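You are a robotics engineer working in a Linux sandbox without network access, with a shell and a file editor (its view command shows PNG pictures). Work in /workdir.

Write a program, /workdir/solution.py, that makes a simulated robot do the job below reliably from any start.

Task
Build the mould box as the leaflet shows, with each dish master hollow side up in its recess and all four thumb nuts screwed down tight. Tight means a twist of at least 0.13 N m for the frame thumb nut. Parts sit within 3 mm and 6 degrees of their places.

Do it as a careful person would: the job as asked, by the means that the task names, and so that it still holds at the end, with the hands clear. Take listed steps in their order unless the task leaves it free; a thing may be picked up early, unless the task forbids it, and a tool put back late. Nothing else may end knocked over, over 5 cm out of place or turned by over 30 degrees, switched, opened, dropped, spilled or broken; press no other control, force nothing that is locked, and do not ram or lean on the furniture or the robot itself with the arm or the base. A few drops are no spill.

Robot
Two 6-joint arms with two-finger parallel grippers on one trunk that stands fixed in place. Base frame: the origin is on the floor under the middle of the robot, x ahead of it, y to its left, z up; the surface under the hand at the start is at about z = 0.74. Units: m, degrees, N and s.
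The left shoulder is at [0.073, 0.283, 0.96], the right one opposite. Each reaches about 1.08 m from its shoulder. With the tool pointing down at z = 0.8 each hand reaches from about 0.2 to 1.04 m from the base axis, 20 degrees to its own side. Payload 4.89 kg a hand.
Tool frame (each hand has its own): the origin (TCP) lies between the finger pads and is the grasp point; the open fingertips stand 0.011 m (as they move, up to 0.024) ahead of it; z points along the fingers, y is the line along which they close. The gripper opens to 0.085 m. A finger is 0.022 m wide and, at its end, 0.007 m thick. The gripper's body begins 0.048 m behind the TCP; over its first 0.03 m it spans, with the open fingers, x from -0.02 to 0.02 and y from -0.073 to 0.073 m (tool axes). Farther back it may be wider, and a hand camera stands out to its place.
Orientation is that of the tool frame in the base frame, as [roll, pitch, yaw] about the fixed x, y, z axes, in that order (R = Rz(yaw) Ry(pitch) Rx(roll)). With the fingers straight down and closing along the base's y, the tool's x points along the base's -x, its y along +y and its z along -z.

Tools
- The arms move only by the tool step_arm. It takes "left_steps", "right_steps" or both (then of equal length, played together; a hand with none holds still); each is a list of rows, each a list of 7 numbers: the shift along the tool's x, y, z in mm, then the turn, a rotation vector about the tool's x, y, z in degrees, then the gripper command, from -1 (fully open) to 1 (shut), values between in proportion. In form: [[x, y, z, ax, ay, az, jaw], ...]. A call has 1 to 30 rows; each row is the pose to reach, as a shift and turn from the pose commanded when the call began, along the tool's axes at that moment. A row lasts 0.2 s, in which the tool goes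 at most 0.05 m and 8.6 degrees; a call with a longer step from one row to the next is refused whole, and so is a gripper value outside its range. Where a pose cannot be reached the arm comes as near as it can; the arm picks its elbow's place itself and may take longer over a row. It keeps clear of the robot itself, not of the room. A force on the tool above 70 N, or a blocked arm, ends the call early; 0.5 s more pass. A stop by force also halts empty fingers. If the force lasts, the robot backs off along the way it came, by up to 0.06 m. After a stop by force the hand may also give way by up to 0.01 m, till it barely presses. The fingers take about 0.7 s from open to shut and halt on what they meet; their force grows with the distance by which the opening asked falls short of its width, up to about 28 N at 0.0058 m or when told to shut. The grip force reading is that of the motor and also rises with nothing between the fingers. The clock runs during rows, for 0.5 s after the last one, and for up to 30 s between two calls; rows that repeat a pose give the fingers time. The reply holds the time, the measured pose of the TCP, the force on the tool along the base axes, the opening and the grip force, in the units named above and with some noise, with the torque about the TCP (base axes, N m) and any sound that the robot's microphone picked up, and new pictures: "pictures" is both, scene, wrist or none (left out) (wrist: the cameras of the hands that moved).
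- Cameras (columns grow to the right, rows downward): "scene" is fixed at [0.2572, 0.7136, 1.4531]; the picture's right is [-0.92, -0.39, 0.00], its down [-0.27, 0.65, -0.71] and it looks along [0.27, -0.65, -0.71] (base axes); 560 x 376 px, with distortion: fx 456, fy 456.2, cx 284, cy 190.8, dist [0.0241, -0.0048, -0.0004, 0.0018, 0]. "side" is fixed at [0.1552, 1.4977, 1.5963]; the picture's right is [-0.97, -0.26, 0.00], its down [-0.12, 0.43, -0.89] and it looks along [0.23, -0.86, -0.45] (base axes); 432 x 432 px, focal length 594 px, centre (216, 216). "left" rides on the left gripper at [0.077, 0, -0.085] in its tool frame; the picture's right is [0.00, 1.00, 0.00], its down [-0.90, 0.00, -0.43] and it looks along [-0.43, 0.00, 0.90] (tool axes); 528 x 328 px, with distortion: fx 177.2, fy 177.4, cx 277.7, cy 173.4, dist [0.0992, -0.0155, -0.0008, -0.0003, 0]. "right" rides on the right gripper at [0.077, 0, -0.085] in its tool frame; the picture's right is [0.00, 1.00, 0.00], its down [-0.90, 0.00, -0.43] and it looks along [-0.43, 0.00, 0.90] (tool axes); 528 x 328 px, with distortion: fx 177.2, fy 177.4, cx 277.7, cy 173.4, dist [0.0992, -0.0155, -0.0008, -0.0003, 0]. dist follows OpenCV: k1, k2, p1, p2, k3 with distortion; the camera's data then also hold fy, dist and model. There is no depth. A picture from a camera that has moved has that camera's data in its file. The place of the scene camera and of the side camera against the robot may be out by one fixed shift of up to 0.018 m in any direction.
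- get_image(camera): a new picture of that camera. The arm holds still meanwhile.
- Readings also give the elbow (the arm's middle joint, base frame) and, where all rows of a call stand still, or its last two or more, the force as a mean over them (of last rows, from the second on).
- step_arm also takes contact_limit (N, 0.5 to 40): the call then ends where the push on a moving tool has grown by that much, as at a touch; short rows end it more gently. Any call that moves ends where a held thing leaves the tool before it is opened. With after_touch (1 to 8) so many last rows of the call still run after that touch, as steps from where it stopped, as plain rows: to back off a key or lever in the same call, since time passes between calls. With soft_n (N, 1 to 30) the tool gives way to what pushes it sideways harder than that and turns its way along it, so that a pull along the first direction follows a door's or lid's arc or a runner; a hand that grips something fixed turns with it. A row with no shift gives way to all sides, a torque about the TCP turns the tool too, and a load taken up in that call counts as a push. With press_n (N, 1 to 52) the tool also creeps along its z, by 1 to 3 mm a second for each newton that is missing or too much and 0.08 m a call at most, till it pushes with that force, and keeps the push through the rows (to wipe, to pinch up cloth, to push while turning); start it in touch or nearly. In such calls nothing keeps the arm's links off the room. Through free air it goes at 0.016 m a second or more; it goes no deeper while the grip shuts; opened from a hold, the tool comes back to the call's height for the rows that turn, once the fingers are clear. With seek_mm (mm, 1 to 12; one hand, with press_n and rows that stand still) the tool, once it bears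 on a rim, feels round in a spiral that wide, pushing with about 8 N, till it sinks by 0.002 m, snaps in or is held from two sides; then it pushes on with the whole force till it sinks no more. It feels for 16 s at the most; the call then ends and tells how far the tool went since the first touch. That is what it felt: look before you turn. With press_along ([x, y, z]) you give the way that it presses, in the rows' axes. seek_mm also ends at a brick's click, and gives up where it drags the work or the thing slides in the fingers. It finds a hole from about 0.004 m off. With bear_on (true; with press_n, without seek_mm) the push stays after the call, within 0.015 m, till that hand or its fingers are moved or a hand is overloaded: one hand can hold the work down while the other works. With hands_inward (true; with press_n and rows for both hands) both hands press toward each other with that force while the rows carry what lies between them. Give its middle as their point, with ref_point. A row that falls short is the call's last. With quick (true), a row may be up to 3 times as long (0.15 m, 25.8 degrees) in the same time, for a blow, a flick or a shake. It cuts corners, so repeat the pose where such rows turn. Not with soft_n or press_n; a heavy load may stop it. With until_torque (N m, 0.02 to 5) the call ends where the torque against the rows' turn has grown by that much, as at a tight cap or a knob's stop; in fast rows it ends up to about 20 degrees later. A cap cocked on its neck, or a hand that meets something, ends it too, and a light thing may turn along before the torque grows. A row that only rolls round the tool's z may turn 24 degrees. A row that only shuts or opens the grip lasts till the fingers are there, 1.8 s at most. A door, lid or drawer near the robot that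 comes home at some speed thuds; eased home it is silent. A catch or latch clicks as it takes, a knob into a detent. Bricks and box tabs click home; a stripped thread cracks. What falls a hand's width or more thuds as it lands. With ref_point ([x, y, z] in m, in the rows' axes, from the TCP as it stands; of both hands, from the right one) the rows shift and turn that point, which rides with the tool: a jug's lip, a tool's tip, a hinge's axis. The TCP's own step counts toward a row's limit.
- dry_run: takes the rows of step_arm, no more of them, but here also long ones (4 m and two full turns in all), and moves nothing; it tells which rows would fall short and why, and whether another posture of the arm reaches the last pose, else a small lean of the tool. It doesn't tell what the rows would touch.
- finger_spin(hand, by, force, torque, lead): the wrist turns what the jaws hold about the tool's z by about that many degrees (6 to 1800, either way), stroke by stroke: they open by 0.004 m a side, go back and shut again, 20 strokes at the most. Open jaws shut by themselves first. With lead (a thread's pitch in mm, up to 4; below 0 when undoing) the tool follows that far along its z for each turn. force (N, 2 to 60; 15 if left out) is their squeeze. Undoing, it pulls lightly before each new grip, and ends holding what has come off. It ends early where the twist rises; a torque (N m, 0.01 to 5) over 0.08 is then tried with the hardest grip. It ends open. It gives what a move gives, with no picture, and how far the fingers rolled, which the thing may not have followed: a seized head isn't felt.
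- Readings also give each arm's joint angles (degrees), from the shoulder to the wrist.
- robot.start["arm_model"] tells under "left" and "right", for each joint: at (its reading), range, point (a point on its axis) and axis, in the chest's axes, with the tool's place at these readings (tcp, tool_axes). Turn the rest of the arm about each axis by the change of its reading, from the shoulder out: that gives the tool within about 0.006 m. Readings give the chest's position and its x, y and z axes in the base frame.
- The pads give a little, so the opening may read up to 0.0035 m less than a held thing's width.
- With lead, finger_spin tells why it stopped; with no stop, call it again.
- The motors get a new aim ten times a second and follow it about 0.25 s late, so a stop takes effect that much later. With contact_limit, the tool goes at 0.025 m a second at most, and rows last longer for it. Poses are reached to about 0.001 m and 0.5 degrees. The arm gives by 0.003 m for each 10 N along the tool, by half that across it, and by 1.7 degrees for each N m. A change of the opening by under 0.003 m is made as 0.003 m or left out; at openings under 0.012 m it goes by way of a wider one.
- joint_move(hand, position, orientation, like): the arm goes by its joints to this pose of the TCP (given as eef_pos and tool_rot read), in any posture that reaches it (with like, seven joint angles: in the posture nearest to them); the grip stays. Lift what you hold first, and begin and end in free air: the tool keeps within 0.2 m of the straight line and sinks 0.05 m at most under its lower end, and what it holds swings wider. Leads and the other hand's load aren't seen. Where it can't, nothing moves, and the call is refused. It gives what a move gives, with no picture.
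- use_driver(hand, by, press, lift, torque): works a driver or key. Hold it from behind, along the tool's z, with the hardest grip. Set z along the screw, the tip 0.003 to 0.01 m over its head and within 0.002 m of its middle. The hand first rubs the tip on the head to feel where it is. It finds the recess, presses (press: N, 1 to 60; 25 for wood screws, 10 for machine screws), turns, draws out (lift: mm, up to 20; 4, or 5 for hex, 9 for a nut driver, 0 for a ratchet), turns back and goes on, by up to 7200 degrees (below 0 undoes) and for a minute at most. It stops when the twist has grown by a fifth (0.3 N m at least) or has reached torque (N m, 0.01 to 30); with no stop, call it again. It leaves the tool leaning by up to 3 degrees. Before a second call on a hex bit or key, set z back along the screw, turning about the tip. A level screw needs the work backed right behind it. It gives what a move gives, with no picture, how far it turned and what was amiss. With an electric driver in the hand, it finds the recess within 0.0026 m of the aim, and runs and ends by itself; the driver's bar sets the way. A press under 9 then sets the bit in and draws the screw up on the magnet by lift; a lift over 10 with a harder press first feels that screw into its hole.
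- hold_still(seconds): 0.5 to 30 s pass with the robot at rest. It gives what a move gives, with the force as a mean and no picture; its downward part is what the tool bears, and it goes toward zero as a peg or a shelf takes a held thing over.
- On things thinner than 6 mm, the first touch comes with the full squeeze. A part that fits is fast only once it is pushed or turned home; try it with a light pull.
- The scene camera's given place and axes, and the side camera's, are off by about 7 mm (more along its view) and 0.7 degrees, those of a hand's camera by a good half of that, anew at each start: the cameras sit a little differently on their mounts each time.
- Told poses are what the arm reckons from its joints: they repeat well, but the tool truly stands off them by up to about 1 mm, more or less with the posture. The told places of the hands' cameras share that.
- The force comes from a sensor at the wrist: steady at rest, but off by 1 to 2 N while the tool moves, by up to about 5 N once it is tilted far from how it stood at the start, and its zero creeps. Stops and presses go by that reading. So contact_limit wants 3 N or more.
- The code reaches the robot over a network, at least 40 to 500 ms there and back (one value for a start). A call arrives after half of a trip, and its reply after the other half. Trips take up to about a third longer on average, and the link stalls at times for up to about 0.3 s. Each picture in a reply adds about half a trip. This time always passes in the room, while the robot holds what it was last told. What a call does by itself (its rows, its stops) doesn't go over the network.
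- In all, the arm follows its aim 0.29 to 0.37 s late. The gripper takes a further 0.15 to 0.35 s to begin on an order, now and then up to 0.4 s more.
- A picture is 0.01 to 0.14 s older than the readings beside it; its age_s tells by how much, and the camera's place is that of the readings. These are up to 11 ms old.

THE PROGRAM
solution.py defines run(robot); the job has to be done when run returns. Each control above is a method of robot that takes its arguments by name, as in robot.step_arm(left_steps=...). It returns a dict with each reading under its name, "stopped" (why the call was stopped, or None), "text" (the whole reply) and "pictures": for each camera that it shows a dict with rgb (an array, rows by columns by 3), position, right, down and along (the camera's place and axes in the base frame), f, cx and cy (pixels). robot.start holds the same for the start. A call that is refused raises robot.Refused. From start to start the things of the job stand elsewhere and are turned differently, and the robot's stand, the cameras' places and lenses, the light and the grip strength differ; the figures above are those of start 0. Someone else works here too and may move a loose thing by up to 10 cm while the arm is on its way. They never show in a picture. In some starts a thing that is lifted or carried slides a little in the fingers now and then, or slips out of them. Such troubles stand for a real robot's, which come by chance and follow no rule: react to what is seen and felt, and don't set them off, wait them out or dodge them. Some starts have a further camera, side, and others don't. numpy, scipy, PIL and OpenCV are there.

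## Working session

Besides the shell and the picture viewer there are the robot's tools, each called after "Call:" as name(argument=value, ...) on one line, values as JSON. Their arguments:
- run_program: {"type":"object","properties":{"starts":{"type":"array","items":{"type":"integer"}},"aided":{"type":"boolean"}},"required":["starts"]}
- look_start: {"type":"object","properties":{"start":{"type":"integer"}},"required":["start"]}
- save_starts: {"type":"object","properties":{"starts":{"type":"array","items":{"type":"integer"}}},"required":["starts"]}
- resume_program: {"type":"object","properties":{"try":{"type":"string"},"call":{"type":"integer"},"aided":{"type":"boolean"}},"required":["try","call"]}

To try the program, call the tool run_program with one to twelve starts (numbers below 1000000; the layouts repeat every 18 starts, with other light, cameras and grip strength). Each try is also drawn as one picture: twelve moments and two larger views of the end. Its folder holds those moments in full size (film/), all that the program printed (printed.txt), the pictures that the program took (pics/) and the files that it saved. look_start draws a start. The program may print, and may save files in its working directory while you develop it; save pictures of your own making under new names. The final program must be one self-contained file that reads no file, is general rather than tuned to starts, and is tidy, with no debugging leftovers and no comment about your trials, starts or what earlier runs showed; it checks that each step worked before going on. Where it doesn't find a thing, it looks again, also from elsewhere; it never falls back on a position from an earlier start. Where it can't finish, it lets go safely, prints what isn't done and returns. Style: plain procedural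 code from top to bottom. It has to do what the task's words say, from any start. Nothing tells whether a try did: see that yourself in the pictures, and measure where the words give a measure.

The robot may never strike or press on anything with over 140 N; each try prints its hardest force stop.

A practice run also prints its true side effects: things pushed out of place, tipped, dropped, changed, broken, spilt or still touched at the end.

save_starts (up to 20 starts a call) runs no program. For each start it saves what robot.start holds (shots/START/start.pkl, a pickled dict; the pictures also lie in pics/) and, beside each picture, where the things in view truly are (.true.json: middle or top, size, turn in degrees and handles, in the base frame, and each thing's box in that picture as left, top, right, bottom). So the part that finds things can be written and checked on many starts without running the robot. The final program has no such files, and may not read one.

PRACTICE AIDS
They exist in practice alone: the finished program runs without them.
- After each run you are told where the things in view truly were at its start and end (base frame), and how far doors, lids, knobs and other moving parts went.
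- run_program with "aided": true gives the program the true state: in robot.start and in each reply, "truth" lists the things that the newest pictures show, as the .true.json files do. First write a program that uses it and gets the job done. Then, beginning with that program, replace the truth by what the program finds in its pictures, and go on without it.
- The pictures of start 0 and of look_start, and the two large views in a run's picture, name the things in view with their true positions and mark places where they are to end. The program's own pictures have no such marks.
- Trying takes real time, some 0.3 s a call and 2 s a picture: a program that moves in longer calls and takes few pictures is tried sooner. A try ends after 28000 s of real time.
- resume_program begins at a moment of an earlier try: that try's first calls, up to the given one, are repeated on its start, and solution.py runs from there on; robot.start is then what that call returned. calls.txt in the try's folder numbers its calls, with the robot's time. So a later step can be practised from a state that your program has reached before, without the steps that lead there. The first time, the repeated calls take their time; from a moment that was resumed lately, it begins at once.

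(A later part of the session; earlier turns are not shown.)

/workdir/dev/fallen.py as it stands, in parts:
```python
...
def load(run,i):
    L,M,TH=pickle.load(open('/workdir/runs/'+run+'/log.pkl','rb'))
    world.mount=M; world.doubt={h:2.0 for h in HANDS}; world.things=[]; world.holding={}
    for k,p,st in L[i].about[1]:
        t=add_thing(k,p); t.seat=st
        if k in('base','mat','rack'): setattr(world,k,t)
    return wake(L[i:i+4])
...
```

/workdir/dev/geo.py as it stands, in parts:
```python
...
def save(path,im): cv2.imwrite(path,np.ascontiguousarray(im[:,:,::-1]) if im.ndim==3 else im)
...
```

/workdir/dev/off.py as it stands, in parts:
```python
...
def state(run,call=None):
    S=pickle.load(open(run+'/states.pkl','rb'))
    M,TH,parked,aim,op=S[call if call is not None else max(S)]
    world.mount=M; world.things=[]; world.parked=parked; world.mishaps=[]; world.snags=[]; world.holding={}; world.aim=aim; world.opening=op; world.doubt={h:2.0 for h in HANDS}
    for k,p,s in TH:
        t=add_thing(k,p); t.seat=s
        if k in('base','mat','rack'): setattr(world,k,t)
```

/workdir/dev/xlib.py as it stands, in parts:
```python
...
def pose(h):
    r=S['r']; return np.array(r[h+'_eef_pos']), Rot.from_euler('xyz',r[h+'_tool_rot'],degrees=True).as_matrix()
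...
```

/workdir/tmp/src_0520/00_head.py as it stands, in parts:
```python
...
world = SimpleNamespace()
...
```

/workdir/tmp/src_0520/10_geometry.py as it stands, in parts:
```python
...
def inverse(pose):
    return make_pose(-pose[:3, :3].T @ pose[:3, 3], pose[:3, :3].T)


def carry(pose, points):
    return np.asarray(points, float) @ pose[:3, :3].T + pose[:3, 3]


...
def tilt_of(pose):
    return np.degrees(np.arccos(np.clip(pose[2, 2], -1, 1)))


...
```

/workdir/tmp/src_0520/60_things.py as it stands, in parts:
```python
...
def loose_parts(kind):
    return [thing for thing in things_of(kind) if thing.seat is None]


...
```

```bash
cd /workdir && cat src/80_handle.py src/90_job.py
```

```text
# ---------------------------------------------------------------- picking up and setting down

FIRM, LOOSE = (1.5, 0.4, 0.05, 0.05, 0.05, 0.2), (3, 0.4, 3, 0.2, 6, 0.3)


def refit(thing, views):
    """Measures a loose thing anew. Tells whether it is still there."""
    shape, others = thing.shape, screens_at(thing.pose[:3, 3], thing)
    if thing.kind in SMALL_PARTS:
        pose, mark = find_coloured(views, shape, thing.pose[:3, 3], others)
        pose = flat_side_up(views, pose, thing.pose) if thing.kind == "nut" else pose
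    else:
        guesses = [thing.pose @ flat(x, y) for x in (0, -4, 4, -8, 8) for y in (0, -3, 3)]
        fits = [fit(views, shape, guess, (3, 3, 0.03, 0.02, 0.02, 1), (4, 3, 2, 1.5), others) for guess in guesses]
        pose, mark = max(fits, key=lambda pair: sum(agreement(view, shape, pair[0], others) for view in views))
    note("refit", thing, pose, mark)
    embedded = thing.kind in SMALL_PARTS and not stands_free(shape, pose, others)
    if mark < (0.6 if thing.kind in PANELS else 0.4) or embedded or np.linalg.norm(pose[:3, 3] - thing.pose[:3, 3]) > 30:
        return False
    thing.pose = min((pose @ turn for turn in same_looking(thing.kind)), key=lambda way: np.linalg.norm(difference(way, thing.pose)[3:]))
    return True


def standoff(pose):
    """The pose backed off till the fingertips are above anything that may stand on the table."""
    return backed(pose, max(40, (MAT + 85 - pose[2, 3]) / -pose[2, 2]))


def side_view(hand, thing, pose):
    """A second view of a thing, from well beside the one that the given tool pose has."""
    first_eye, middle = (pose @ world.mount[hand])[:3, 3], thing.pose[:3, 3]
    stations, costs = [], []
    for heading in range(-90, 91, 30):
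        station = pointing_down((max(middle[0], NEAREST), middle[1], ABOVE_ALL + 25), heading)
        eye = (station @ world.mount[hand])[:3, 3]
        screened = hidden(carry(thing.pose, thing.shape.corners), eye, screens_at(middle, thing)).mean()
        stations.append(station)
        costs.append(strain(hand, station) + crowding(room_for(station, OPEN) - 10) + 60 * screened
                     - min(np.linalg.norm((eye - first_eye)[:2]), 120) / 3)
    return view_from(hand, stations[np.argmin(costs)])


def way_inward(thing, grasp):
    """Shifts that draw a small part from near the table's edge in over the mat, as low as the things about it allow."""
    inward = -90 - carry(inverse(world.mat.pose), thing.pose[:3, 3])[0]
    if thing.kind not in SMALL_PARTS or inward < 25:
        return []
    points, others = carry(thing.pose, thing.shape.edges[:, :3]), screens_at(thing.pose[:3, 3], thing, 180)
    for height, aside in product((33, 63), (0, 50, -50)):
        lift = (MAT + height - points[:, 2].min()) * UP
        shifts = np.linspace(lift, lift + world.mat.pose[:3, :3] @ (inward, aside, 0), 12)
        if all(clearance(points + shift, others) > 7 and room_for(shifted(thing.pose @ grasp.pose, shift), grasp.width, thing) > 7
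               for shift in shifts[1:]):
            return shifts[[0, 0, -1]]
    return []


def reach_round(plan, grip):
    """Takes the open fingers down round a part. Round a panel that lies on its face they feel for what it lies on,
    so as to close just above that."""
    hand, swing = plan.hand, fingertip(plan.grasp.width) - fingertip(plan.opening)
    move(hand, standoff(grip), pace=12, opening=plan.opening, rest=3)
    there = steer(hand, backed(grip, 25), grip, pace=5, contact_limit=6)
    if there and plan.kind in PANELS and plan.grasp.width > 6:
        steer(hand, backed(grip, -swing - 4), pace=1.5, contact_limit=3)
        there = (inverse(grip) @ tool(hand))[2, 3] > swing - 2
        note("felt", plan, swing, (inverse(grip) @ tool(hand))[2, 3], (inverse(plan.grasp.pose))[2, 3] - fingertip(plan.grasp.width))
        move(hand, backed(world.aim[hand], swing + 0.7))
    if not there:
        move(hand, standoff(grip), pace=15)
        world.mishaps.append(grip)
        raise Trouble(f"the fingers met something on the way to the {plan.kind}")


def pick_up(thing, goals, grasps, hands=HANDS):
    """Takes a part so that it can go to one of the goals. Gives the plan, or None if there is no way."""
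    plan = plan_move(thing, goals, grasps, hands)
    if plan is None:
        return None
    hand = plan.hand
    world.opening[hand] = OPEN
    views = [side_view(hand, thing, standoff(thing.pose @ plan.grasp.pose))]
    for _ in range(3):
        over = standoff(thing.pose @ plan.grasp.pose)
        views.append(view_from(hand, over))
        shown = [view for view in views if shows(view, thing.pose[:3, 3], screens_at(thing.pose[:3, 3], thing))] or views
        if not refit(thing, shown[:1] + shown[1:][-1:]):
            lose(thing)
            raise Trouble(f"the {thing.kind} is not where it was")
        notice(views, thing)
        plan = plan_move(thing, goals, grasps, [hand])
        if plan is None:
            return None
        if np.linalg.norm(difference(standoff(thing.pose @ plan.grasp.pose), over)) < 35:
            break
    grip, inward = thing.pose @ plan.grasp.pose, way_inward(thing, plan.grasp)
    plan.kind, plan.shape, plan.source = thing.kind, thing.shape, thing.pose
    try:
        reach_round(plan, grip)
        close_on(plan, thing.pose)
    except Trouble:
        if thing.kind in PANELS:
            lose(thing)
        raise
    forget(thing)
    move(hand, raised(world.aim[hand], 20), pace=7)
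    if len(inward):
        move(hand, *(shifted(grip, shift) for shift in inward), pace=25)
        note("inward", plan, inward[-1])
    return plan


def view_in_hand(hand):
    """The hand's view, and the same in the tool's own frame."""
    view = look(hand)
    return view, SimpleNamespace(**{**vars(view), "tool": np.eye(4)})


def close_on(plan, pose):
    """Grips the part that has this pose, and notes how it looks in the fingers."""
    hand, centred = plan.hand, inverse(plan.grasp.pose)
    move(hand, opening=plan.grasp.width - 9)
    if abs(opening_of(hand) - plan.grasp.width + 0.5) > 3:
        note("missed", plan)
        world.mishaps.append(world.aim[hand])
        let_go(hand, plan.opening)
        raise Trouble(f"the grip missed the {plan.kind}")
    guess = nudged(centred, difference(inverse(tool(hand)) @ pose, centred) * (1, 0, 1, 0, 1, 0))
    inside = view_in_hand(hand)[1]
    plan.held = plan.gripped = fit([inside], plan.shape, guess, FIRM, (3, 2, 1.5))[0]
    plan.seeming = fit([inside], plan.shape, plan.held, LOOSE, (2, 1.5))[0]
    note("gripped", plan, guess, agreement(inside, plan.shape, plan.held))
    world.holding[hand], world.opening[hand] = plan, 0


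def let_go(hand, opening):
    world.holding.pop(hand, None)
    move(hand, opening=opening)
    move(hand, backed(world.aim[hand], 30), pace=8)
    move(hand, standoff(world.aim[hand]), pace=20, rest=1)


def measure_hold(plan):
    """Finds how the part sits in the fingers: as it was gripped, unless it now looks otherwise. Gives the view.
    A panel is seen edge-on, so only touch can tell that it has slid."""
    view, inside = view_in_hand(plan.hand)
    if plan.kind not in PANELS:
        slides = [make_pose((x, 0, z), spin((0, turn, 0))) @ plan.seeming for x in (0, -4, 4) for z in (0, 5, 10) for turn in (0, -7, 7)]
        fits = [fit([inside], plan.shape, guess, LOOSE, (4, 3, 2, 1.5))[0] for guess in slides]
        seeming = max(fits, key=lambda pose: agreement(inside, plan.shape, pose))
        change = difference(seeming, plan.seeming)
        gain = agreement(inside, plan.shape, seeming) - agreement(inside, plan.shape, plan.seeming)
        if gain > 0.12 and np.linalg.norm(change[[0, 2, 4]]) > 2:
            note("slid", plan, change, gain)
            plan.gripped, plan.seeming = nudged(plan.gripped, change), seeming
    plan.held = fit([inside], plan.shape, plan.gripped, FIRM, (2, 1.5))[0]
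    note("hold", plan)
    return view


def set_down(plan, goal):
    """Lowers a part at the goal till it touches, lets it go, and sees how it has come to rest."""
    hand = plan.hand
    travel(hand, raised(goal @ inverse(plan.held), 30))
    measure_hold(plan)
    steer(hand, raised(goal @ inverse(plan.held), 15), raised(goal @ inverse(plan.held), -80), pace=4, contact_limit=3)
    thing = add_thing(plan.kind, raised(tool(hand) @ plan.held, goal[2, 3] - (tool(hand) @ plan.held)[2, 3]))
    let_go(hand, plan.grasp.width + 14)
    move(hand, opening=OPEN)
    if not refit(thing, [look(hand), side_view(hand, thing, world.aim[hand])]):
        lose(thing)


def put_aside(plan):
    """Sets the held part down on a free spot, or else where it came from."""
    hand, back = plan.hand, inverse(plan.held)
    goals = [(goal @ turn, cost) for goal, cost in resting_places(plan.kind, tool(hand) @ plan.held) for turn in same_looking(plan.kind)]
    goals.sort(key=lambda pair: pair[1] + strain(hand, pair[0] @ back))
    fitting = (goal for goal, _ in goals[:40] if strain(hand, goal @ back) < np.inf and room_for(goal @ back, plan.grasp.width + 14) > 1
               and in_reach(hand, overhead(world.aim[hand], goal @ back)))
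    set_down(plan, next(fitting, plan.source))


def meeting_place(giver):
    """Where a panel changes hands: its face toward the one hand, its top toward the other."""
    return make_pose((480, 0, TABLE + 210), spin((45 * SIDE[giver], 0, 0)))


def hand_over(plan):
    """The other hand takes a panel that is held across its width by its faces, and stands it up."""
    giver, taker = plan.hand, other_than(plan.hand)
    travel(giver, plan.goal @ inverse(plan.held))
    panel = tool(giver) @ plan.held
    pinches = [turn @ backed(pointing_down((x, 0, 15)), fingertip(6) - 8) for turn in same_looking(plan.kind) for x in range(-60, 61, 5)]
    pinch = min((pinch for pinch in pinches if abs(pinch[0, 3] - plan.grasp.pose[0, 3]) > 54),
                key=lambda pinch: strain(taker, panel @ pinch) + abs(pinch[0, 3]))
    taken = SimpleNamespace(**{**vars(plan), "hand": taker, "opening": 40, "grasp": SimpleNamespace(pose=pinch, width=6)})
    world.parked.discard(taker)
    move(taker, backed(panel @ pinch, 60), opening=taken.opening, rest=1)
    if not steer(taker, panel @ pinch, pace=5, contact_limit=5):
        let_go(taker, taken.opening)
        use(giver)
        raise Trouble(f"the other hand does not get to the {plan.kind}")
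    close_on(taken, panel)
    let_go(giver, OPEN - 10)
    use(taker)
    put_aside(taken)


def push_clear(thing):
    """Gently pushes a part that the fingers cannot get round to where they can."""
    for cost, hand, start, shift in sorted(pushes_for(thing), key=lambda push: push[0])[:10]:
        if np.isinf(cost):
            return
        use(hand)
        if in_reach(hand, overhead(world.aim[hand], start) + [shifted(start, shift)]):
            world.opening[hand] = 0
            travel(hand, standoff(start))
            steer(hand, backed(start, 25), start, pace=5, contact_limit=4)
            if tool(hand)[2, 3] < start[2, 3] + 2:
                move(hand, shifted(world.aim[hand], shift), pace=5, contact_limit=4)
                thing.pose = shifted(thing.pose, shift)
                move(hand, shifted(world.aim[hand], -6 * unit(shift)))
            return let_go(hand, 0)


# ---------------------------------------------------------------- the job

# The leaflet's steps: the part, how high above its seat it begins to enter, and its seats on the base.
STEPS = (
    ("round dish", 5, [flat(-40, 40, 7)]),
    ("hexagonal dish", 5, [flat(40, 40, 7)]),
    ("square dish", 5, [flat(-40, -40, 7)]),
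    ("triangular dish", 5, [flat(46.5, -42, 7)]),
    ("orange divider", 6, [flat(0, 0, 17)]),
    ("teal divider", 40, [flat(0, 0, 17, 90)]),
    ("post", 68, [flat(STUD * x, STUD * y, 23) for x, y in CORNERS]),
    ("wall", 50, [flat(yaw=yaw) @ flat(0, STUD, 25) for yaw in (0, 90, 180, 270)]),
    ("frame", 14, [flat(0, 0, 54)]),
    ("nut", 6, [flat(STUD * x, STUD * y, 64) for x, y in CORNERS]),
)


def free_seats(kind, seats):
    taken = [thing.seat[:2, 3] for thing in things_of(kind) if thing.seat is not None]
    return [seat for seat in seats if all(np.linalg.norm(seat[:2, 3] - place) > 20 for place in taken)]


def leaning(thing):
    return min(tilt_of(thing.pose @ turn) for turn in same_looking(thing.kind))


def awkwardness(thing):
    """Parts that stand upright, high and near are taken first; those that gave no grasp before, last."""
    snags = sum(np.linalg.norm(place - thing.pose[:3, 3]) < 20 for place in world.snags)
    return thing.pose[0, 3] / 100 + leaning(thing) - thing.pose[2, 3] / 5 + 200 * snags


def fetch_and_fit(kind, entry, seats):
    """Brings one part of this kind a step on: a nut that is on its stud is screwed down, any other part goes to a seat,
    and one that no grasp serves for that is first set upright on a free spot."""
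    thing = min(loose_parts(kind), key=awkwardness)
    for seat in seats:
        if kind == "nut" and np.linalg.norm((world.base.pose @ raised(seat, 5) - thing.pose)[:3, 3]) < 11:
            return screw_down(thing, seat)
    grasps = [grasp for grasp in grasps_of(kind) if grasp.straight or kind != "nut"]
    if plan := leaning(thing) < 30 and pick_up(thing, [(world.base.pose @ seat, 0) for seat in seats], grasps):
        note("plan", plan)
        return (start_thread if kind == "nut" else build_in)(plan, inverse(world.base.pose) @ plan.goal, entry)
    if plan := pick_up(thing, resting_places(kind, thing.pose), grasps_of(kind)):
        note("relay", plan)
        return set_down(plan, plan.goal)
    for hand in sorted(HANDS, key=lambda hand: -SIDE[hand] * thing.pose[1, 3]):
        if plan := kind in PANELS and pick_up(thing, [(meeting_place(hand), 0)], grasps_across(kind), [hand]):
            note("relay", plan)
            return hand_over(plan)
    if plan := kind in PANELS and pick_up(thing, lying_places(), all_grasps(kind)):
        note("relay", plan)
        return set_down(plan, plan.goal)
    world.snags.append(thing.pose[:3, 3])
    push_clear(thing)
    lose(thing)
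    raise Trouble(f"the {kind} cannot be gripped where it lies")


def tidy_up():
    """After a mishap: frees the hands, and looks for what has fallen or moved."""
    while world.holding:
        put_aside(next(iter(world.holding.values())))
    if world.base_lost:
        find_base_again()
    if world.lost_at is not None:
        place, world.lost_at = world.lost_at, None
        look_about(place)


def build(kind, entry, seats):
    """Does one step of the leaflet."""
    for _ in range(5 * len(seats) + 9):
        if not free_seats(kind, seats):
            return
        try:
            tidy_up()
            if not (loose_parts(kind) or search(kind)):
                break
            fetch_and_fit(kind, entry, free_seats(kind, seats))
        except MISHAPS as trouble:
            note("trouble", trouble)
            print(f"Trying again: {trouble}.")
    if free_seats(kind, seats):
        raise Trouble(f"the {kind} could not be built in")


def wake(robot):
    world.robot, world.now = robot, dict(robot.start)
    world.aim = {hand: tool(hand) for hand in HANDS}
    world.opening = dict.fromkeys(HANDS, OPEN)
    world.told_mount = {hand: told_mount(hand, robot.start["pictures"][hand]) for hand in HANDS}
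    world.things, world.parked, world.holding = [], set(), {}
    world.mishaps, world.snags, world.lost_at, world.base_lost = [], [], None, False


def stand_clear():
    """Sets down whatever is still held, and takes both hands away."""
    for plan in list(world.holding.values()):
        with suppress(*MISHAPS):
            put_aside(plan)
    for hand in HANDS:
        with suppress(*MISHAPS):
            park(hand)


def run(robot):
    wake(robot)
    try:
        take_stock()
        for step in STEPS:
            build(*step)
        for nut in things_of("nut"):
            spin_down(nut.seat, 0)
        print("The mould box is built.")
    except MISHAPS as trouble:
        undone = [kind for kind, _, seats in STEPS if free_seats(kind, seats)] + ["tightening the nuts"]
        print(f"Stopped: {trouble}. Not done: {', '.join(undone)}.")
    stand_clear()
```

```bash
cd /workdir; cat dev/off.py dev/paneldrop.py; cat tmp/r5.py; cat tmp/w5.py; for s in 8 13; do echo == $s; cut -c1-200 runs/034_start$s/notes.txt | grep -v "^ *STEP" | tail -32; done
```

```text
import glob,sys,pickle,time,os
sys.path.insert(0,'/workdir/dev')
from geo import save,mont
exec(''.join(open(f).read() for f in sorted(glob.glob('/workdir/src/*.py'))))
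np.set_printoptions(precision=1,suppress=True,linewidth=220)
STARTS=[1,2,3,5,6,8,9,11,15,16,17]
def dataset(s,cal=True):
    V,M=pickle.load(open(f'/workdir/runs/{"006" if s==17 else "007"}_start{s}/log.pkl','rb'))
    for v in V: v.rgb=np.float32(v.rgb); v.hsv=balanced(v.rgb); v.masks={}
    world.mount=dict(M); world.doubt={h:8.0 for h in HANDS}
    if cal: world.mount,world.base=pickle.load(open(f'/workdir/tmp/cal_{s}.pkl','rb')); world.doubt={h:2.0 for h in HANDS}
    T={}
    for v in V:
        for t in v.truth: T[t['name'],tuple(np.round(t['centre'],3))]=t
    return V,list(T.values())
def overlay(view,items,scale=3,margin=12,others=(),crop=True):
    im=cv2.resize(np.uint8(view.rgb),None,fx=scale,fy=scale,interpolation=cv2.INTER_CUBIC); al=[]
    for shape,pose in items:
        idx,px,ac,alone=visible_edges(view,shape,pose,others); q=(px+.5)*scale-.5; al.append(q)
        for (u,v),a in zip(q,alone): cv2.circle(im,(int(u*16),int(v*16)),11,(255,255,255) if a else (255,0,255),-1,cv2.LINE_AA,4)
    q=np.vstack(al) if al else []
    if crop and len(q):
        a=np.maximum(q.min(0)-margin*scale,0).astype(int); b=(q.max(0)+margin*scale).astype(int); im=im[a[1]:b[1],a[0]:b[0]]
    return im
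NAME={'round dish master':'round dish','hexagonal dish master':'hexagonal dish','square dish master':'square dish','triangular dish master':'triangular dish','grooved corner post':'post','wall panel':'wall','top frame':'frame','orange divider':'orange divider','teal divider':'teal divider','mould box base':'base'}
def wake(V):
    for v in V: v.rgb=np.float32(v.rgb); v.hsv=balanced(v.rgb); v.masks={}
    return V
def truth_of(V):
    T={}
    for v in V:
        for t in v.truth or []: T[t['name'],tuple(np.round(t['centre'],3))]=t
    return list(T.values())
def note(*a): pass
def state(run,call=None):
    S=pickle.load(open(run+'/states.pkl','rb'))
    M,TH,parked,aim,op=S[call if call is not None else max(S)]
    world.mount=M; world.things=[]; world.parked=parked; world.mishaps=[]; world.snags=[]; world.holding={}; world.aim=aim; world.opening=op; world.doubt={h:2.0 for h in HANDS}
    for k,p,s in TH:
        t=add_thing(k,p); t.seat=s
        if k in('base','mat','rack'): setattr(world,k,t)

STEPS = tuple(step for step in STEPS if step[0] in PANELS + ("post",))
def spin_down(*a): pass
_hover = hover_over
def hover_over(plan, seat, entry):
    key = (plan.kind, sum(t.seat is not None for t in world.things))
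    if plan.kind in PANELS and getattr(world, "dropped", None) != key:
        if not hasattr(world, "rng"): world.rng = np.random.default_rng(int(abs(world.base.pose[0, 3]) * 10) + SEED)
        hand = plan.hand; world.dropped = key
        goal = raised(plan.goal @ inverse(plan.held), entry + 25)
        rows = rows_along(world.aim[hand], overhead(world.aim[hand], goal, [carry(plan.held, plan.shape.corners)]), 35, 8.2)
        if plan.kind == "orange divider":
            i = int(world.rng.integers(2, 8)); aside = world.rng.uniform(0, 45) * (i > 2)
        else:
            i = int(world.rng.integers(3, 11)); aside = world.rng.uniform(-25, 25) + 10 * (len(loose_parts("wall")) > 1) - 12 * (not loose_parts("wall"))
        move(hand, *rows[:i], pace=36)
        move(hand, shifted(world.aim[hand], (aside, 0, 0)))
        del world.holding[hand]
        move(hand, opening=plan.grasp.width + 5)
        world.lost_at = tool(hand)[:3, 3]
        say("DROP", plan.kind, i, len(rows), "%.0f" % aside, world.lost_at)
        raise Trouble("dropped on purpose")
    return _hover(plan, seat, entry)
_push = push_clear
def push_clear(thing):
    before = thing.pose; say("PUSH", thing.kind, carry(inverse(world.rack.pose), before[:3, 3]), "tilt %.0f" % tilt_of(before))
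    _push(thing); say("PUSHED", (thing.pose - before)[:3, 3])
SEED = 1
exec(open('tmp/r1.py').read().split("if __name__")[0])
for run,call,kind in (('033_start0',78,'orange divider'),('033_start8',76,'orange divider'),('033_start7',515,'wall'),('033_start7',531,'wall'),('033_start11',726,'wall'),('033_start3',189,'teal divider'),('032_start65',210,'orange divider')):
    state('runs/'+run,call); t=min(loose_parts(kind),key=awkwardness)
    firm=[p for o in world.things if o is not t and o.kind not in SMALL_PARTS for p in moved_solids(o.pose,o.shape.solids,-.5)]
    if call in(531,726,189): t.pose=squared(t.shape,t.pose,firm)
    t0=time.time(); print(run,call,t.pose[:3,3],'tilt %.0f'%tilt_of(t.pose),end=' '); tag,p=cascade(t)
    print(tag,p and '%s cost %.0f lean %.0f open %.0f grasp %s'%(p.hand,p.cost,lean_of(t.pose@p.grasp.pose),p.opening,carry(p.grasp.pose,(0,0,fingertip(p.grasp.width)))),'%.1fs'%(time.time()-t0),flush=True)
import sys,pickle,numpy as np,cv2
from PIL import Image
ims=[]
for a in sys.argv[1:]:
    run,idx=a.split(':'); V=pickle.load(open('runs/'+run+'/log.pkl','rb'))[0]
    for i in idx.split(','):
        b=np.uint8(V[int(i)].rgb).copy(); cv2.putText(b,run[4:]+' '+i,(5,20),0,0.6,(255,0,0),2); ims.append(b)
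ims+=[0*ims[0]]*(-len(ims)%3)
Image.fromarray(np.vstack([np.hstack(ims[k:k+3]) for k in range(0,len(ims),3)])).save('tmp/a.png')
== 8
  522 #187 PUSHED [0. 0. 0.]
  522 #187 TROUBLE the teal divider cannot be gripped where it lies 
  559 #195   ABOUT 73 [ 556.2 -286.1  768.4]
  559 #195   FOUND teal divider (array([ 556. , -286. ,  768.7]), 'tilt 88') 0.83
  559 #195 STEP teal divider
  559 #195 PUSH teal divider [-55.4  22.8   5.3] tilt 88
  559 #195 PUSHED [0. 0. 0.]
  559 #195 TROUBLE the teal divider cannot be gripped where it lies 
  597 #203   ABOUT 77 [ 556.  -286.   768.7]
  597 #203   FOUND teal divider (array([ 556.3, -285.9,  768.2]), 'tilt 90') 0.85
  597 #203 STEP teal divider
  597 #203 PUSH teal divider [-55.1  22.9   4.8] tilt 90
  597 #203 PUSHED [0. 0. 0.]
  597 #203 TROUBLE the teal divider cannot be gripped where it lies 
  637 #211   ABOUT 81 [ 556.3 -285.9  768.2]
  637 #211   FOUND teal divider (array([ 556. , -286. ,  768.2]), 'tilt 90') 0.86
  637 #211 STEP teal divider
  637 #211 PUSH teal divider [-55.3  22.8   4.8] tilt 90
  637 #211 PUSHED [0. 0. 0.]
  637 #211 TROUBLE the teal divider cannot be gripped where it lies 
  674 #219   ABOUT 85 [ 556.  -286.   768.2]
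  674 #219   FOUND teal divider (array([ 556.1, -286.1,  768.3]), 'tilt 90') 0.86
  674 #219 STEP teal divider
  674 #219 PUSH teal divider [-55.3  22.7   5. ] tilt 90
  674 #219 PUSHED [0. 0. 0.]
  674 #219 TROUBLE the teal divider cannot be gripped where it lies 
  710 #227   ABOUT 89 [ 556.1 -286.1  768.3]
  710 #227   FOUND teal divider (array([ 556.3, -286.2,  766.9]), 'tilt 90') 0.84
  710 #227 STEP teal divider
  710 #227 PUSH teal divider [-55.   22.6   3.5] tilt 90
  710 #227 PUSHED [0. 0. 0.]
  710 #227 TROUBLE the teal divider cannot be gripped where it lies 
== 13
  560 #280 PUSHED [0. 0. 0.]
  560 #280 TROUBLE the teal divider cannot be gripped where it lies 
  588 #288   ABOUT 86 [438.  -40.4 751.4]
  588 #288   FOUND teal divider (array([438.1, -40.3, 751.4]), 'tilt 90') 0.88
  588 #288 STEP teal divider
  588 #288 PUSH teal divider [-80.6 251.5 -11.5] tilt 90
  588 #288 PUSHED [0. 0. 0.]
  588 #288 TROUBLE the teal divider cannot be gripped where it lies 
  616 #296   ABOUT 90 [438.1 -40.3 751.4]
  616 #296   FOUND teal divider (array([438.3, -40.5, 751.5]), 'tilt 90') 0.87
  616 #296 STEP teal divider
  616 #296 PUSH teal divider [-80.4 251.4 -11.3] tilt 90
  616 #296 PUSHED [0. 0. 0.]
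  616 #296 TROUBLE the teal divider cannot be gripped where it lies 
  645 #304   ABOUT 94 [438.3 -40.5 751.5]
  645 #304   FOUND teal divider (array([438.1, -40.5, 751.6]), 'tilt 90') 0.87
  645 #304 STEP teal divider
  645 #304 PUSH teal divider [-80.6 251.3 -11.2] tilt 90
  645 #304 PUSHED [0. 0. 0.]
  645 #304 TROUBLE the teal divider cannot be gripped where it lies 
  673 #312   ABOUT 98 [438.1 -40.5 751.6]
  673 #312   FOUND teal divider (array([438.1, -40.4, 751.4]), 'tilt 90') 0.87
  673 #312 STEP teal divider
  673 #312 PUSH teal divider [-80.6 251.4 -11.5] tilt 90
  673 #312 PUSHED [0. 0. 0.]
  673 #312 TROUBLE the teal divider cannot be gripped where it lies 
  700 #320   ABOUT 102 [438.1 -40.4 751.4]
  700 #320   FOUND teal divider (array([438. , -40.4, 753. ]), 'tilt 90') 0.87
  700 #320 STEP teal divider
  700 #320 PUSH teal divider [-80.7 251.4  -9.9] tilt 90
  700 #320 PUSHED [0. 0. 0.]
  700 #320 TROUBLE the teal divider cannot be gripped where it lies 
```

```bash
cd /workdir && for s in 13 2 6; do echo == $s; cut -c1-190 runs/034_start$s/notes.txt | grep -E "FELT|felt|MISSED|missed|TROUBLE|DROP|PUSHED|RELAY" | head -44; done
```

```text
== 13
  130 #68 DROP orange divider 6 17 26 [ 451.9 -211.7  913.6]
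  130 #68 TROUBLE dropped on purpose 
  222 #126 DROP teal divider 3 18 24 [ 464.5 -268.6  912.8]
  222 #126 TROUBLE dropped on purpose 
  256 #145   felt 3.24 4.99 -1.50 [0.8 0.2 0.3] w 62.0
  347 #191   felt 3.24 3.68 -1.50 [-0.2  0.8  0.7] w 62.5
  349 #193   missed [-2.1  0.8  8. ] w 38.0
  354 #196 TROUBLE the grip missed the teal divider 
  400 #217   felt 3.24 1.59 0.00 [-0.3  1.8 -0.4] w 62.5
  403 #219   missed [-0.6  1.6  3.4] w 37.2
  407 #222 TROUBLE the grip missed the teal divider 
  422 #231 PUSHED [0. 0. 0.]
  422 #231 TROUBLE the teal divider cannot be gripped where it lies 
  482 #251   felt 1.03 1.80 0.26 [0.1 0.6 0.6] w 47.3
  485 #253   missed [-1.5 -0.3  5.1] w 31.5
  489 #256 TROUBLE the grip missed the teal divider 
  503 #264 PUSHED [0. 0. 0.]
  503 #264 TROUBLE the teal divider cannot be gripped where it lies 
  531 #272 PUSHED [0. 0. 0.]
  531 #272 TROUBLE the teal divider cannot be gripped where it lies 
  560 #280 PUSHED [0. 0. 0.]
  560 #280 TROUBLE the teal divider cannot be gripped where it lies 
  588 #288 PUSHED [0. 0. 0.]
  588 #288 TROUBLE the teal divider cannot be gripped where it lies 
  616 #296 PUSHED [0. 0. 0.]
  616 #296 TROUBLE the teal divider cannot be gripped where it lies 
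  645 #304 PUSHED [0. 0. 0.]
  645 #304 TROUBLE the teal divider cannot be gripped where it lies 
  673 #312 PUSHED [0. 0. 0.]
  673 #312 TROUBLE the teal divider cannot be gripped where it lies 
  700 #320 PUSHED [0. 0. 0.]
  700 #320 TROUBLE the teal divider cannot be gripped where it lies 
== 2
  120 #68 DROP orange divider 4 28 44 [ 477.4 -339.8  912.8]
  120 #68 TROUBLE dropped on purpose 
  204 #124 DROP teal divider 3 16 25 [ 511.1 -339.7  913.4]
  204 #124 TROUBLE dropped on purpose 
  215 #132 PUSHED [0. 0. 0.]
  215 #132 TROUBLE the teal divider cannot be gripped where it lies 
  239 #140 PUSHED [0. 0. 0.]
  239 #140 TROUBLE the teal divider cannot be gripped where it lies 
  263 #148 PUSHED [0. 0. 0.]
  263 #148 TROUBLE the teal divider cannot be gripped where it lies 
  288 #156 PUSHED [0. 0. 0.]
  288 #156 TROUBLE the teal divider cannot be gripped where it lies 
  311 #164 PUSHED [0. 0. 0.]
  311 #164 TROUBLE the teal divider cannot be gripped where it lies 
  334 #172 PUSHED [0. 0. 0.]
  334 #172 TROUBLE the teal divider cannot be gripped where it lies 
  357 #180 PUSHED [0. 0. 0.]
  357 #180 TROUBLE the teal divider cannot be gripped where it lies 
  405 #199   felt 1.73 3.70 0.52 [ 1.8  1.3 -1.1] w 51.2
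  408 #201   missed [-0.7  3.4  7.1] w 30.4
  413 #204 TROUBLE the grip missed the teal divider 
  700 #368 PUSHED [ -0. -47.   0.]
  700 #368 TROUBLE the teal divider cannot be gripped where it lies 
  730 #387   felt 2.73 6.92 -8.00 [ 1.1 -0.6  0.1] w 56.4
  879 #493 TROUBLE the post has slipped out of the fingers 
 1048 #612 DROP wall 10 16 -11 [ 592.8 -211.4  915.3]
 1048 #612 TROUBLE dropped on purpose 
 1185 #699 DROP wall 7 16 31 [ 709.3 -276.8  915.3]
 1185 #699 TROUBLE dropped on purpose 
 1278 #757   felt 3.59 4.67 -0.00 [ 0.4 -1.   0.8] w 66.0
 1282 #761 TROUBLE the wall has slipped out of the fingers 
 1336 #777 PUSHED [46.   9.5  0. ]
 1336 #777 TROUBLE the wall cannot be gripped where it lies 
 1390 #793 PUSHED [-46.   -9.5   0. ]
 1390 #793 TROUBLE the wall cannot be gripped where it lies 
 1399 #801 PUSHED [0. 0. 0.]
 1399 #801 TROUBLE the wall cannot be gripped where it lies 
 1432 #809 PUSHED [0. 0. 0.]
 1432 #809 TROUBLE the wall cannot be gripped where it lies 
 1464 #817 PUSHED [0. 0. 0.]
 1464 #817 TROUBLE the wall cannot be gripped where it lies 
 1496 #825 PUSHED [0. 0. 0.]
 1496 #825 TROUBLE the wall cannot be gripped where it lies 
 1569 #841 PUSHED [46.   9.8  0. ]
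== 6
  116 #67 DROP orange divider 2 19 0 [ 297.1 -206.7  883.9]
  116 #67 TROUBLE dropped on purpose 
  197 #122 DROP teal divider 3 15 35 [ 384.8 -205.3  912.9]
  197 #122 TROUBLE dropped on purpose 
  492 #337 DROP wall 6 18 -14 [ 399.8 -178.4  916. ]
  492 #337 TROUBLE dropped on purpose 
  581 #400 DROP wall 3 30 -9 [ 445.6 -206.   915. ]
  581 #400 TROUBLE dropped on purpose 
  674 #464 DROP wall 8 15 15 [580.7 -78.1 915.3]
  674 #464 TROUBLE dropped on purpose 
  760 #525   felt 3.59 7.85 -8.00 [ 1.6 -0.6  0.9] w 66.0
  776 #533   missed [-0.3 -0.8  0.3] w 0.0
  780 #536 TROUBLE the grip missed the wall 
  836 #567   felt 3.59 7.51 -8.00 [ 1.8 -0.4  0.9] w 66.0
  897 #607 DROP wall 9 10 -15 [389.6  68.8 916.5]
  897 #607 TROUBLE dropped on purpose 
  932 #626   felt 3.59 4.16 -4.00 [-0.6 -0.6  0.9] w 66.5
```

```bash
cd /workdir && cat dev/log.py; cat tmp/r1.py; cat src/60_things.py
```

```text
import pickle, time, traceback
np.set_printoptions(precision=1, suppress=True, linewidth=200)
LOG, OUT = [], open("notes.txt", "w")
CALLS = [0]
def say(*a): print("%5.0f #%d" % (world.now["t"], CALLS[0]), *[("%.2f" % x if isinstance(x, float) else x) for x in a], file=OUT, flush=True)
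_look = look
def look(hand):
    v = _look(hand); CALLS[0] += 0; v.truth = world.now.get("truth"); v.t = world.now["t"]; v.mount = world.mount[hand]
    LOG.append(SimpleNamespace(**{**vars(v), "rgb": np.uint8(v.rgb), "hsv": None, "masks": {}})); return v
_command = command
def command(control, **a):
    r = _command(control, **a); CALLS[0] += 1
    if "fingers rolled" in r: world.rolled = getattr(world, "rolled", 0) + r["fingers rolled"]
    if r.get("stopped") and "as much as was asked" not in r["stopped"] and "twist" not in r["stopped"]: say("   stop:", str(r["stopped"])[:200])
    for k in r:
        if "sound" in k or "heard" in k or "reach" in k: say("   ", k, str(r[k])[:150])
    return r
_in_reach = in_reach
def in_reach(*a):
    CALLS[0] += 1; return _in_reach(*a)
STATES = {}
_fetch = fetch_and_fit
def snapshot():
    STATES[CALLS[0]] = (dict(world.mount), [(t.kind, t.pose, t.seat) for t in world.things], set(world.parked), dict(world.aim), dict(world.opening))
def fetch_and_fit(kind, *a):
    snapshot(); say("STEP", kind); return _fetch(kind, *a)
def note(what, plan, *a):
    if what == "trouble": return say("TROUBLE", plan, "" if isinstance(plan, Trouble) else traceback.format_exc())
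    if what == "survey": return say("survey", plan)
    if what == "fallen": return
    if what == "mottle": return say("  mottle", 100 * np.array(plan))
    if what == "about":
        LOG[-4].about = (plan, [(t.kind, t.pose, t.seat) for t in world.things]); return say("  ABOUT", len(LOG) - 4, plan)
    if what == "found": return say("  FOUND", plan, None if a[0] is None else (a[0][:3, 3], "tilt %.0f" % tilt_of(a[0])), a[1])
    if what == "refit": return say("  refit", plan.kind, "view", len(LOG) - 1, a[0][:3, 3], "tilt %.0f" % tilt_of(a[0]), "moved", (a[0] - plan.pose)[:3, 3], a[1])
    if what == "base":
        LOG[-1].base = plan; return say("    base", difference(plan, world.base.pose), a[0])
    h = plan.hand
    if what in ("plan", "relay"):
        say(what, plan.kind, h, "cost %.0f" % plan.cost, "open", plan.opening, "width %.1f grip %.0f" % (opening_of(h), world.now[h + "_gripper_force"]), "heading %.0f lean %.0f" % (heading_of(tool(h)), lean_of(tool(h))), "-> heading %.0f" % heading_of(plan.goal @ plan.grasp.pose), plan.goal[:3, 3])
    elif what == "gripped":
        LOG[-1].gripped, LOG[-1].held, LOG[-1].kind, LOG[-1].seeming = a[0], plan.held, plan.kind, plan.seeming
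        say("  gripped", len(LOG) - 1, difference(plan.held, a[0])[:3], "seeming", difference(plan.seeming, plan.held)[[0, 2, 4]], a[1])
    elif what == "hold":
        LOG[-1].gripped, LOG[-1].held, LOG[-1].kind, LOG[-1].seeming = plan.gripped, plan.held, plan.kind, plan.seeming
        say("  hold", len(LOG) - 1, difference(plan.held, plan.gripped)[:3])
    else:
        say(" ", what, *a, force_on(h), "w %.1f" % opening_of(h))
def dump(name="log.pkl"):
    pickle.dump((LOG, world.mount, [(t.kind, t.pose, t.seat) for t in world.things]), open(name, "wb")); pickle.dump(STATES, open("states.pkl", "wb"))
_run = run
_search = search
def run(robot):
    try: _run(robot)
    except Exception: say(traceback.format_exc()); raise
    finally: dump()
def search(kind):
    world.searches = getattr(world, "searches", 0) + 1
    if world.searches > 2: raise RuntimeError("too many searches")
    say("SEARCH"); return _search(kind)
import sys
src=sys.argv[1] if len(sys.argv)>1 else 'src'
exec(open('dev/off.py').read().replace('/workdir/src/','/workdir/'+src+'/'))
def in_reach(*a): return True
def use(h): pass
RUN='runs/032_start65'
def drop_to(kind,pose):
    """lower till touching"""
    shape=SHAPES[kind]; solids=[p for t in world.things for p in moved_solids(t.pose,t.shape.solids)]
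    for dz in np.arange(80,-80,-0.5):
        p=raised(pose,dz); pts=carry(p,shape.edges[:,:3])
        if clearance(pts,solids)<0.3 or pts[:,2].min()<TABLE+.3: return p
def cascade(t,depth=0):
    kind=t.kind; seats=[s for k,e,ss in STEPS if k==kind for s in ss]
    if p:=leaning(t)<30 and plan_move(t,[(world.base.pose@s,0) for s in seats],grasps_of(kind),HANDS): return 'seat',p
    if p:=plan_move(t,resting_places(kind,t.pose),grasps_of(kind),HANDS): return 'relay',p
    for hand in sorted(HANDS,key=lambda hand:-SIDE[hand]*t.pose[1,3]):
        if p:=plan_move(t,[(meeting_place(hand),0)],grasps_across(kind),[hand]): return 'across',p
    if p:=plan_move(t,lying_places(),all_grasps(kind),HANDS): return 'lying',p
    P=sorted(pushes_for(t),key=lambda p:p[0])
    if P and np.isfinite(P[0][0]):
        c,h,st,sh=P[0]; tag='push %.0f %s %s head %.0f'%(c,h,(inverse(world.rack.pose)[:3,:3]@sh).round(),heading_of(st))
        if depth<1:
            t.pose=shifted(t.pose,sh-12*unit(sh)); a,p=cascade(t,depth+1); return tag+' -> '+a,p
        return tag,None
    return 'NONE',None
def case(name,kind,frame,x,y,yaw,roll,pitch=0,gone=()):
    state(RUN,180)
    for t in list(world.things):
        if t.kind in PANELS and any(abs(carry(inverse(world.rack.pose),t.pose[:3,3])[0]-g)<10 for g in gone): forget(t)
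    base=getattr(world,frame).pose
    pose=drop_to(kind,base@flat(x,y,0,yaw)@make_pose(axes=spin((0,pitch,0))@spin((roll,0,0))))
    t=add_thing(kind,pose); t0=time.time(); tag,p=cascade(t)
    print('%-34s %-14s z %.0f low %.0f ->'%(name,kind,pose[2,3],carry(pose,t.shape.corners)[:,2].min()),tag,p and '%s cost %.0f lean %.0f open %.0f'%(p.hand,p.cost,lean_of(t.pose@p.grasp.pose),p.opening),'%.1fs'%(time.time()-t0),flush=True)
    return t
if __name__=='__main__':
    state(RUN,180); print([(t.kind,carry(inverse(world.rack.pose),t.pose[:3,3]).round()) for t in world.things])
    for kind in PANELS:
        for s in (1,-1):
            case('flat between neighbours',kind,'rack',3*s*(kind!='wall'),0,90,s*(90 if kind!='wall' else 55))
            case('flat in a double gap',kind,'rack',-26,0,90,90*s,gone=[-26])
            case('flat in double gap, at one side',kind,'rack',-45,0,90,90*s,gone=[-26])
            case('leaning 35 on neighbour',kind,'rack',26-18 if s>0 else -78+18,0,90,35*s,gone=[-26])
            case('across tops',kind,'rack',0,0,20,90*s)
            case('rack front edge',kind,'rack',-168,0,90,70*s if s>0 else -110,gone=[-130])
            case('mat edge',kind,'mat',-185,200,90,78*s if s>0 else -102)
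            case('rack side, along',kind,'rack',0,108,0,-65 if s>0 else 115)
            case('rack side, end up',kind,'rack',-50,160,90,90*s,6)
            case('base edge',kind,'base',-124,0,90,55 if s>0 else -125)


# ---------------------------------------------------------------- keeping track of the things on the table

SMALL_PARTS = ("round dish", "hexagonal dish", "square dish", "triangular dish", "post", "nut")
PANELS = ("orange divider", "teal divider", "wall")


def add_thing(kind, pose):
    """A thing that has been built in has a seat: its pose on the base."""
    world.things.append(SimpleNamespace(kind=kind, shape=SHAPES[kind], pose=pose, seat=None))
    return world.things[-1]


def forget(thing):
    world.things = [other for other in world.things if other is not thing]


def lose(thing):
    forget(thing)
    world.lost_at = thing.pose[:3, 3]


def things_of(kind):
    return [thing for thing in world.things if thing.kind == kind]


def loose_parts(kind):
    return [thing for thing in things_of(kind) if thing.seat is None]


def missing(kind):
    wanted = 4 if kind in ("post", "wall", "nut") else 1
    return len(things_of(kind)) + sum(plan.kind == kind for plan in world.holding.values()) < wanted


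def same_looking(kind):
    """The turns that leave a part as it was."""
    turns = [flat(yaw=yaw) for yaw in np.arange(0, 360, max(360 / SHAPES[kind].sides, 30))]
    return turns + [turn @ OVER for turn in turns if kind in ("post", "wall", "frame")]


def neighbours(place, radius, but=None):
    return [thing for thing in world.things if thing is not but
            and np.linalg.norm(thing.pose[:2, 3] - place[:2]) < radius + np.linalg.norm(thing.shape.corners[:, :2], axis=1).max()]


def screens_at(place, but=None, radius=70):
    """The solids that may hide something at this place."""
    return [planes for thing in neighbours(place, radius, but) if thing.kind != "mat"
            for planes in moved_solids(thing.pose, thing.shape.solids, -0.5)]


def leaflet(beyond=0):
    """The solid that holds the leaflet on its stand behind the mat, or the part of it beyond some depth."""
    side = [(x + back, z) for x, z in ((215, -9), (275, 250)) for back in (beyond, 300)]
    return solid(carry(world.mat.pose, [(x, y, z) for x, z in side for y in (-330, 480)]))


def shows(view, place, others):
    pixel = project(view, place[None])
    return (in_picture(view, pixel, 12)[0] and not sample(gripper_mask(view), pixel[None])[0, 0]
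            and not hidden(place[None], camera_of(view)[:3, 3], others)[0])


def clear_views(views, place, others=()):
    """The views that show a place, the nearest first."""
    shown = [view for view in views if shows(view, place, others)]
    return sorted(shown, key=lambda view: np.linalg.norm(camera_of(view)[:3, 3] - place))


def colour_share(view, thing):
    """How much of the thing's place in the picture has its colour; None where too little of it can be seen."""
    points = carry(thing.pose, 0.8 * thing.shape.edges[::3, :3])
    pixels = project(view, points)
    seen = in_picture(view, pixels) & (sample(gripper_mask(view), pixels[None])[0] == 0)
    seen &= ~hidden(points, camera_of(view)[:3, 3], screens_at(thing.pose[:3, 3], thing))
    return sample(colour_mask(view, thing.shape.colour), pixels[None, seen]).mean() if seen.mean() > 0.5 else None


def landing(view, pixel, height):
    """The lowest place on a line of sight at which a part whose middle is that high can lie on the known things."""
    eye, low = camera_of(view)[:3, 3], at_level(view, pixel, MAT + height)[0]
    places = low + np.outer(np.arange(0, 90, 2), (eye - low) / (eye - low)[2])
    solids = screens_at(low)
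    return places[np.argmin(hidden(places, eye, solids) | hidden(places, places - height * UP, solids))]


def alike(colour, other):
    return other is not None and max(COLOURS[colour][0] - COLOURS[other][1], COLOURS[other][0] - COLOURS[colour][1]) < 30


def stray_patches(view, kind):
    """The places of the patches that have this kind's colour and about its size, and that no known thing accounts for."""
    shape, eye = SHAPES[kind], camera_of(view)[:3, 3]
    known = [carry(thing.pose, thing.shape.corners) for thing in world.things
             if alike(shape.colour, thing.shape.colour) or thing.kind == "block"]
    free = (covered_by(view, known, 3) | gripper_mask(view)) == 0
    boxes, middles = cv2.connectedComponentsWithStats(colour_mask(view, shape.colour) & free)[2:]
    size, patches = np.ptp(shape.corners, axis=0), []
    perches = carry(world.base.pose, at_height(STUD * np.array(CORNERS), STUD_TOP + 5))
    rack = solid(carry(world.rack.pose, world.rack.shape.corners))
    for area, middle in zip(boxes[1:, 4], middles[1:]):
        if area > 20:
            misses = np.linalg.norm(project(view, perches) - middle, axis=1)
            place = perches[misses.argmin()] if kind == "nut" and misses.min() < 9 else landing(view, middle, size[2] / 2 - 3)
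            on_mat, distance = carry(inverse(world.mat.pose), place), np.linalg.norm(place - eye)
            share = area * (distance / view.lens[0, 0]) ** 2 * (unit(place - eye) @ camera_of(view)[:3, 2]) ** 3 / size[:2].prod()
            in_bounds = -225 < on_mat[0] < 230 and abs(on_mat[1]) < 560 and distance < 450 and clearance(place[None], [rack]) > 0
            if in_bounds and 0.3 < share < (2 if kind == "nut" else 6):
                patches.append((distance, place))
    return patches


def stands_free(shape, pose, others):
    return pose[2, 3] > TABLE and clearance(carry(pose, 0.6 * shape.corners), others) > 0


def notice(views, but=None):
    """Drops the small parts that the views no longer show, and adds those that they newly show."""
    for thing in world.things:
        if thing.kind in SMALL_PARTS and thing.seat is None and thing is not but:
            near = [view for view in views[-1:] if np.linalg.norm(camera_of(view)[:3, 3] - thing.pose[:3, 3]) < 330]
            if any(share is not None and share < 0.25 for share in (colour_share(view, thing) for view in near)):
                forget(thing)
    for kind in SMALL_PARTS:
        tried = []
        while missing(kind) and len(tried) < 12:
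            patches = sorted((patch for view in views for patch in stray_patches(view, kind)), key=lambda patch: patch[0])
            seeds = [place for _, place in patches if all(np.linalg.norm(place - old) > 5 for old in tried)]
            if not seeds:
                break
            tried.append(seeds[0])
            others = screens_at(seeds[0])
            shown = clear_views(views, seeds[0], others)[:4]
            if len(shown) > 1:
                pose, mark = find_coloured(shown, SHAPES[kind], seeds[0], others)
                if mark > 0.35 and stands_free(SHAPES[kind], pose, others):
                    add_thing(kind, pose)


def find_panels(views):
    """The dividers and walls that stand in the slots of the rack."""
    for slot in SLOTS:
        marks = []
        for kind in PANELS:
            shape = SHAPES[kind]
            pose = world.rack.pose @ flat(slot, 0, -SLOT_DEPTH - shape.corners[:, 2].min(), 90)
            shown, others = clear_views(views, pose[:3, 3] + 20 * UP)[:4], screens_at(pose[:3, 3])
            guesses = [pose @ flat(0, shift) for shift in (-4, 0, 4)]
            pose, backing = best_fit(shown, shape, guesses, (2, 2, 0.3, 0.5, 0.5, 0.5), (3, 2, 1.5), others)
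            thing = SimpleNamespace(shape=shape, pose=pose)
            share = np.mean([colour_share(view, thing) or 0 for view in shown]) if shape.colour else 0.3
            marks.append((share, backing, kind, pose))
        _, backing, kind, pose = max(marks, key=lambda mark: mark[0])
        if backing > 0.3:
            add_thing(kind, pose)
```

```bash
cd /workdir && cat > tmp/r6.py <<'EOF'
exec(open('tmp/r1.py').read().split("if __name__")[0])
def topview(title,t=None):
    im=np.full((520,620,3),255,np.uint8)
    P=lambda p:(int(310-carry(inverse(world.mat.pose),p)[1]*0.62),int(300-carry(inverse(world.mat.pose),p)[0]*0.62*1.0))
    for o in sorted(world.things,key=lambda o:o.pose[2,3]):
        c=(255,0,0) if o is t else (0,0,0)
        for p in carry(o.pose,o.shape.edges[:,:3]): cv2.circle(im,P(p),0,c,-1)
    cv2.putText(im,title,(5,20),0,0.6,(0,0,255),1); return im[100:450]
if __name__=='__main__':
    ims=[]
    for run,kind,call in (('034_start8','teal divider',None),('034_start2','teal divider',140),('034_start2','wall',None),('034_start4','wall',None),('034_start10','wall',None),('034_start13','teal divider',None)):
        S=pickle.load(open('runs/'+run+'/states.pkl','rb')); c=max(S) if call is None else min(S,key=lambda k:abs(k-call))
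        state('runs/'+run,c); L=loose_parts(kind)
        t=min(L,key=awkwardness) if L else None
        print(run,c,[(carry(inverse(world.mat.pose),o.pose[:3,3]),round(tilt_of(o.pose))) for o in L])
        im=topview(run,t); cv2.putText(im,run,(5,20),0,0.6,(0,0,255),1); ims.append(im)
    from PIL import Image
    Image.fromarray(np.vstack([np.hstack(ims[k:k+2]) for k in range(0,6,2)])).save('tmp/a.png')
EOF
python3 tmp/r6.py
```

```text
034_start8 227 [(array([ -54.2, -264.3,   18.4]), 90)]
034_start2 140 [(array([ -39.5, -305.5,   34.6]), 37)]
034_start2 873 [(array([  95.2, -137.3,    3. ]), 90)]
034_start4 596 [(array([ 228.5, -114.2,   -4.6]), 90)]
034_start10 796 [(array([ 191.1, -235.1,    0.4]), 81)]
034_start13 320 [(array([-81.2, -35.6,   4.7]), 90)]
```

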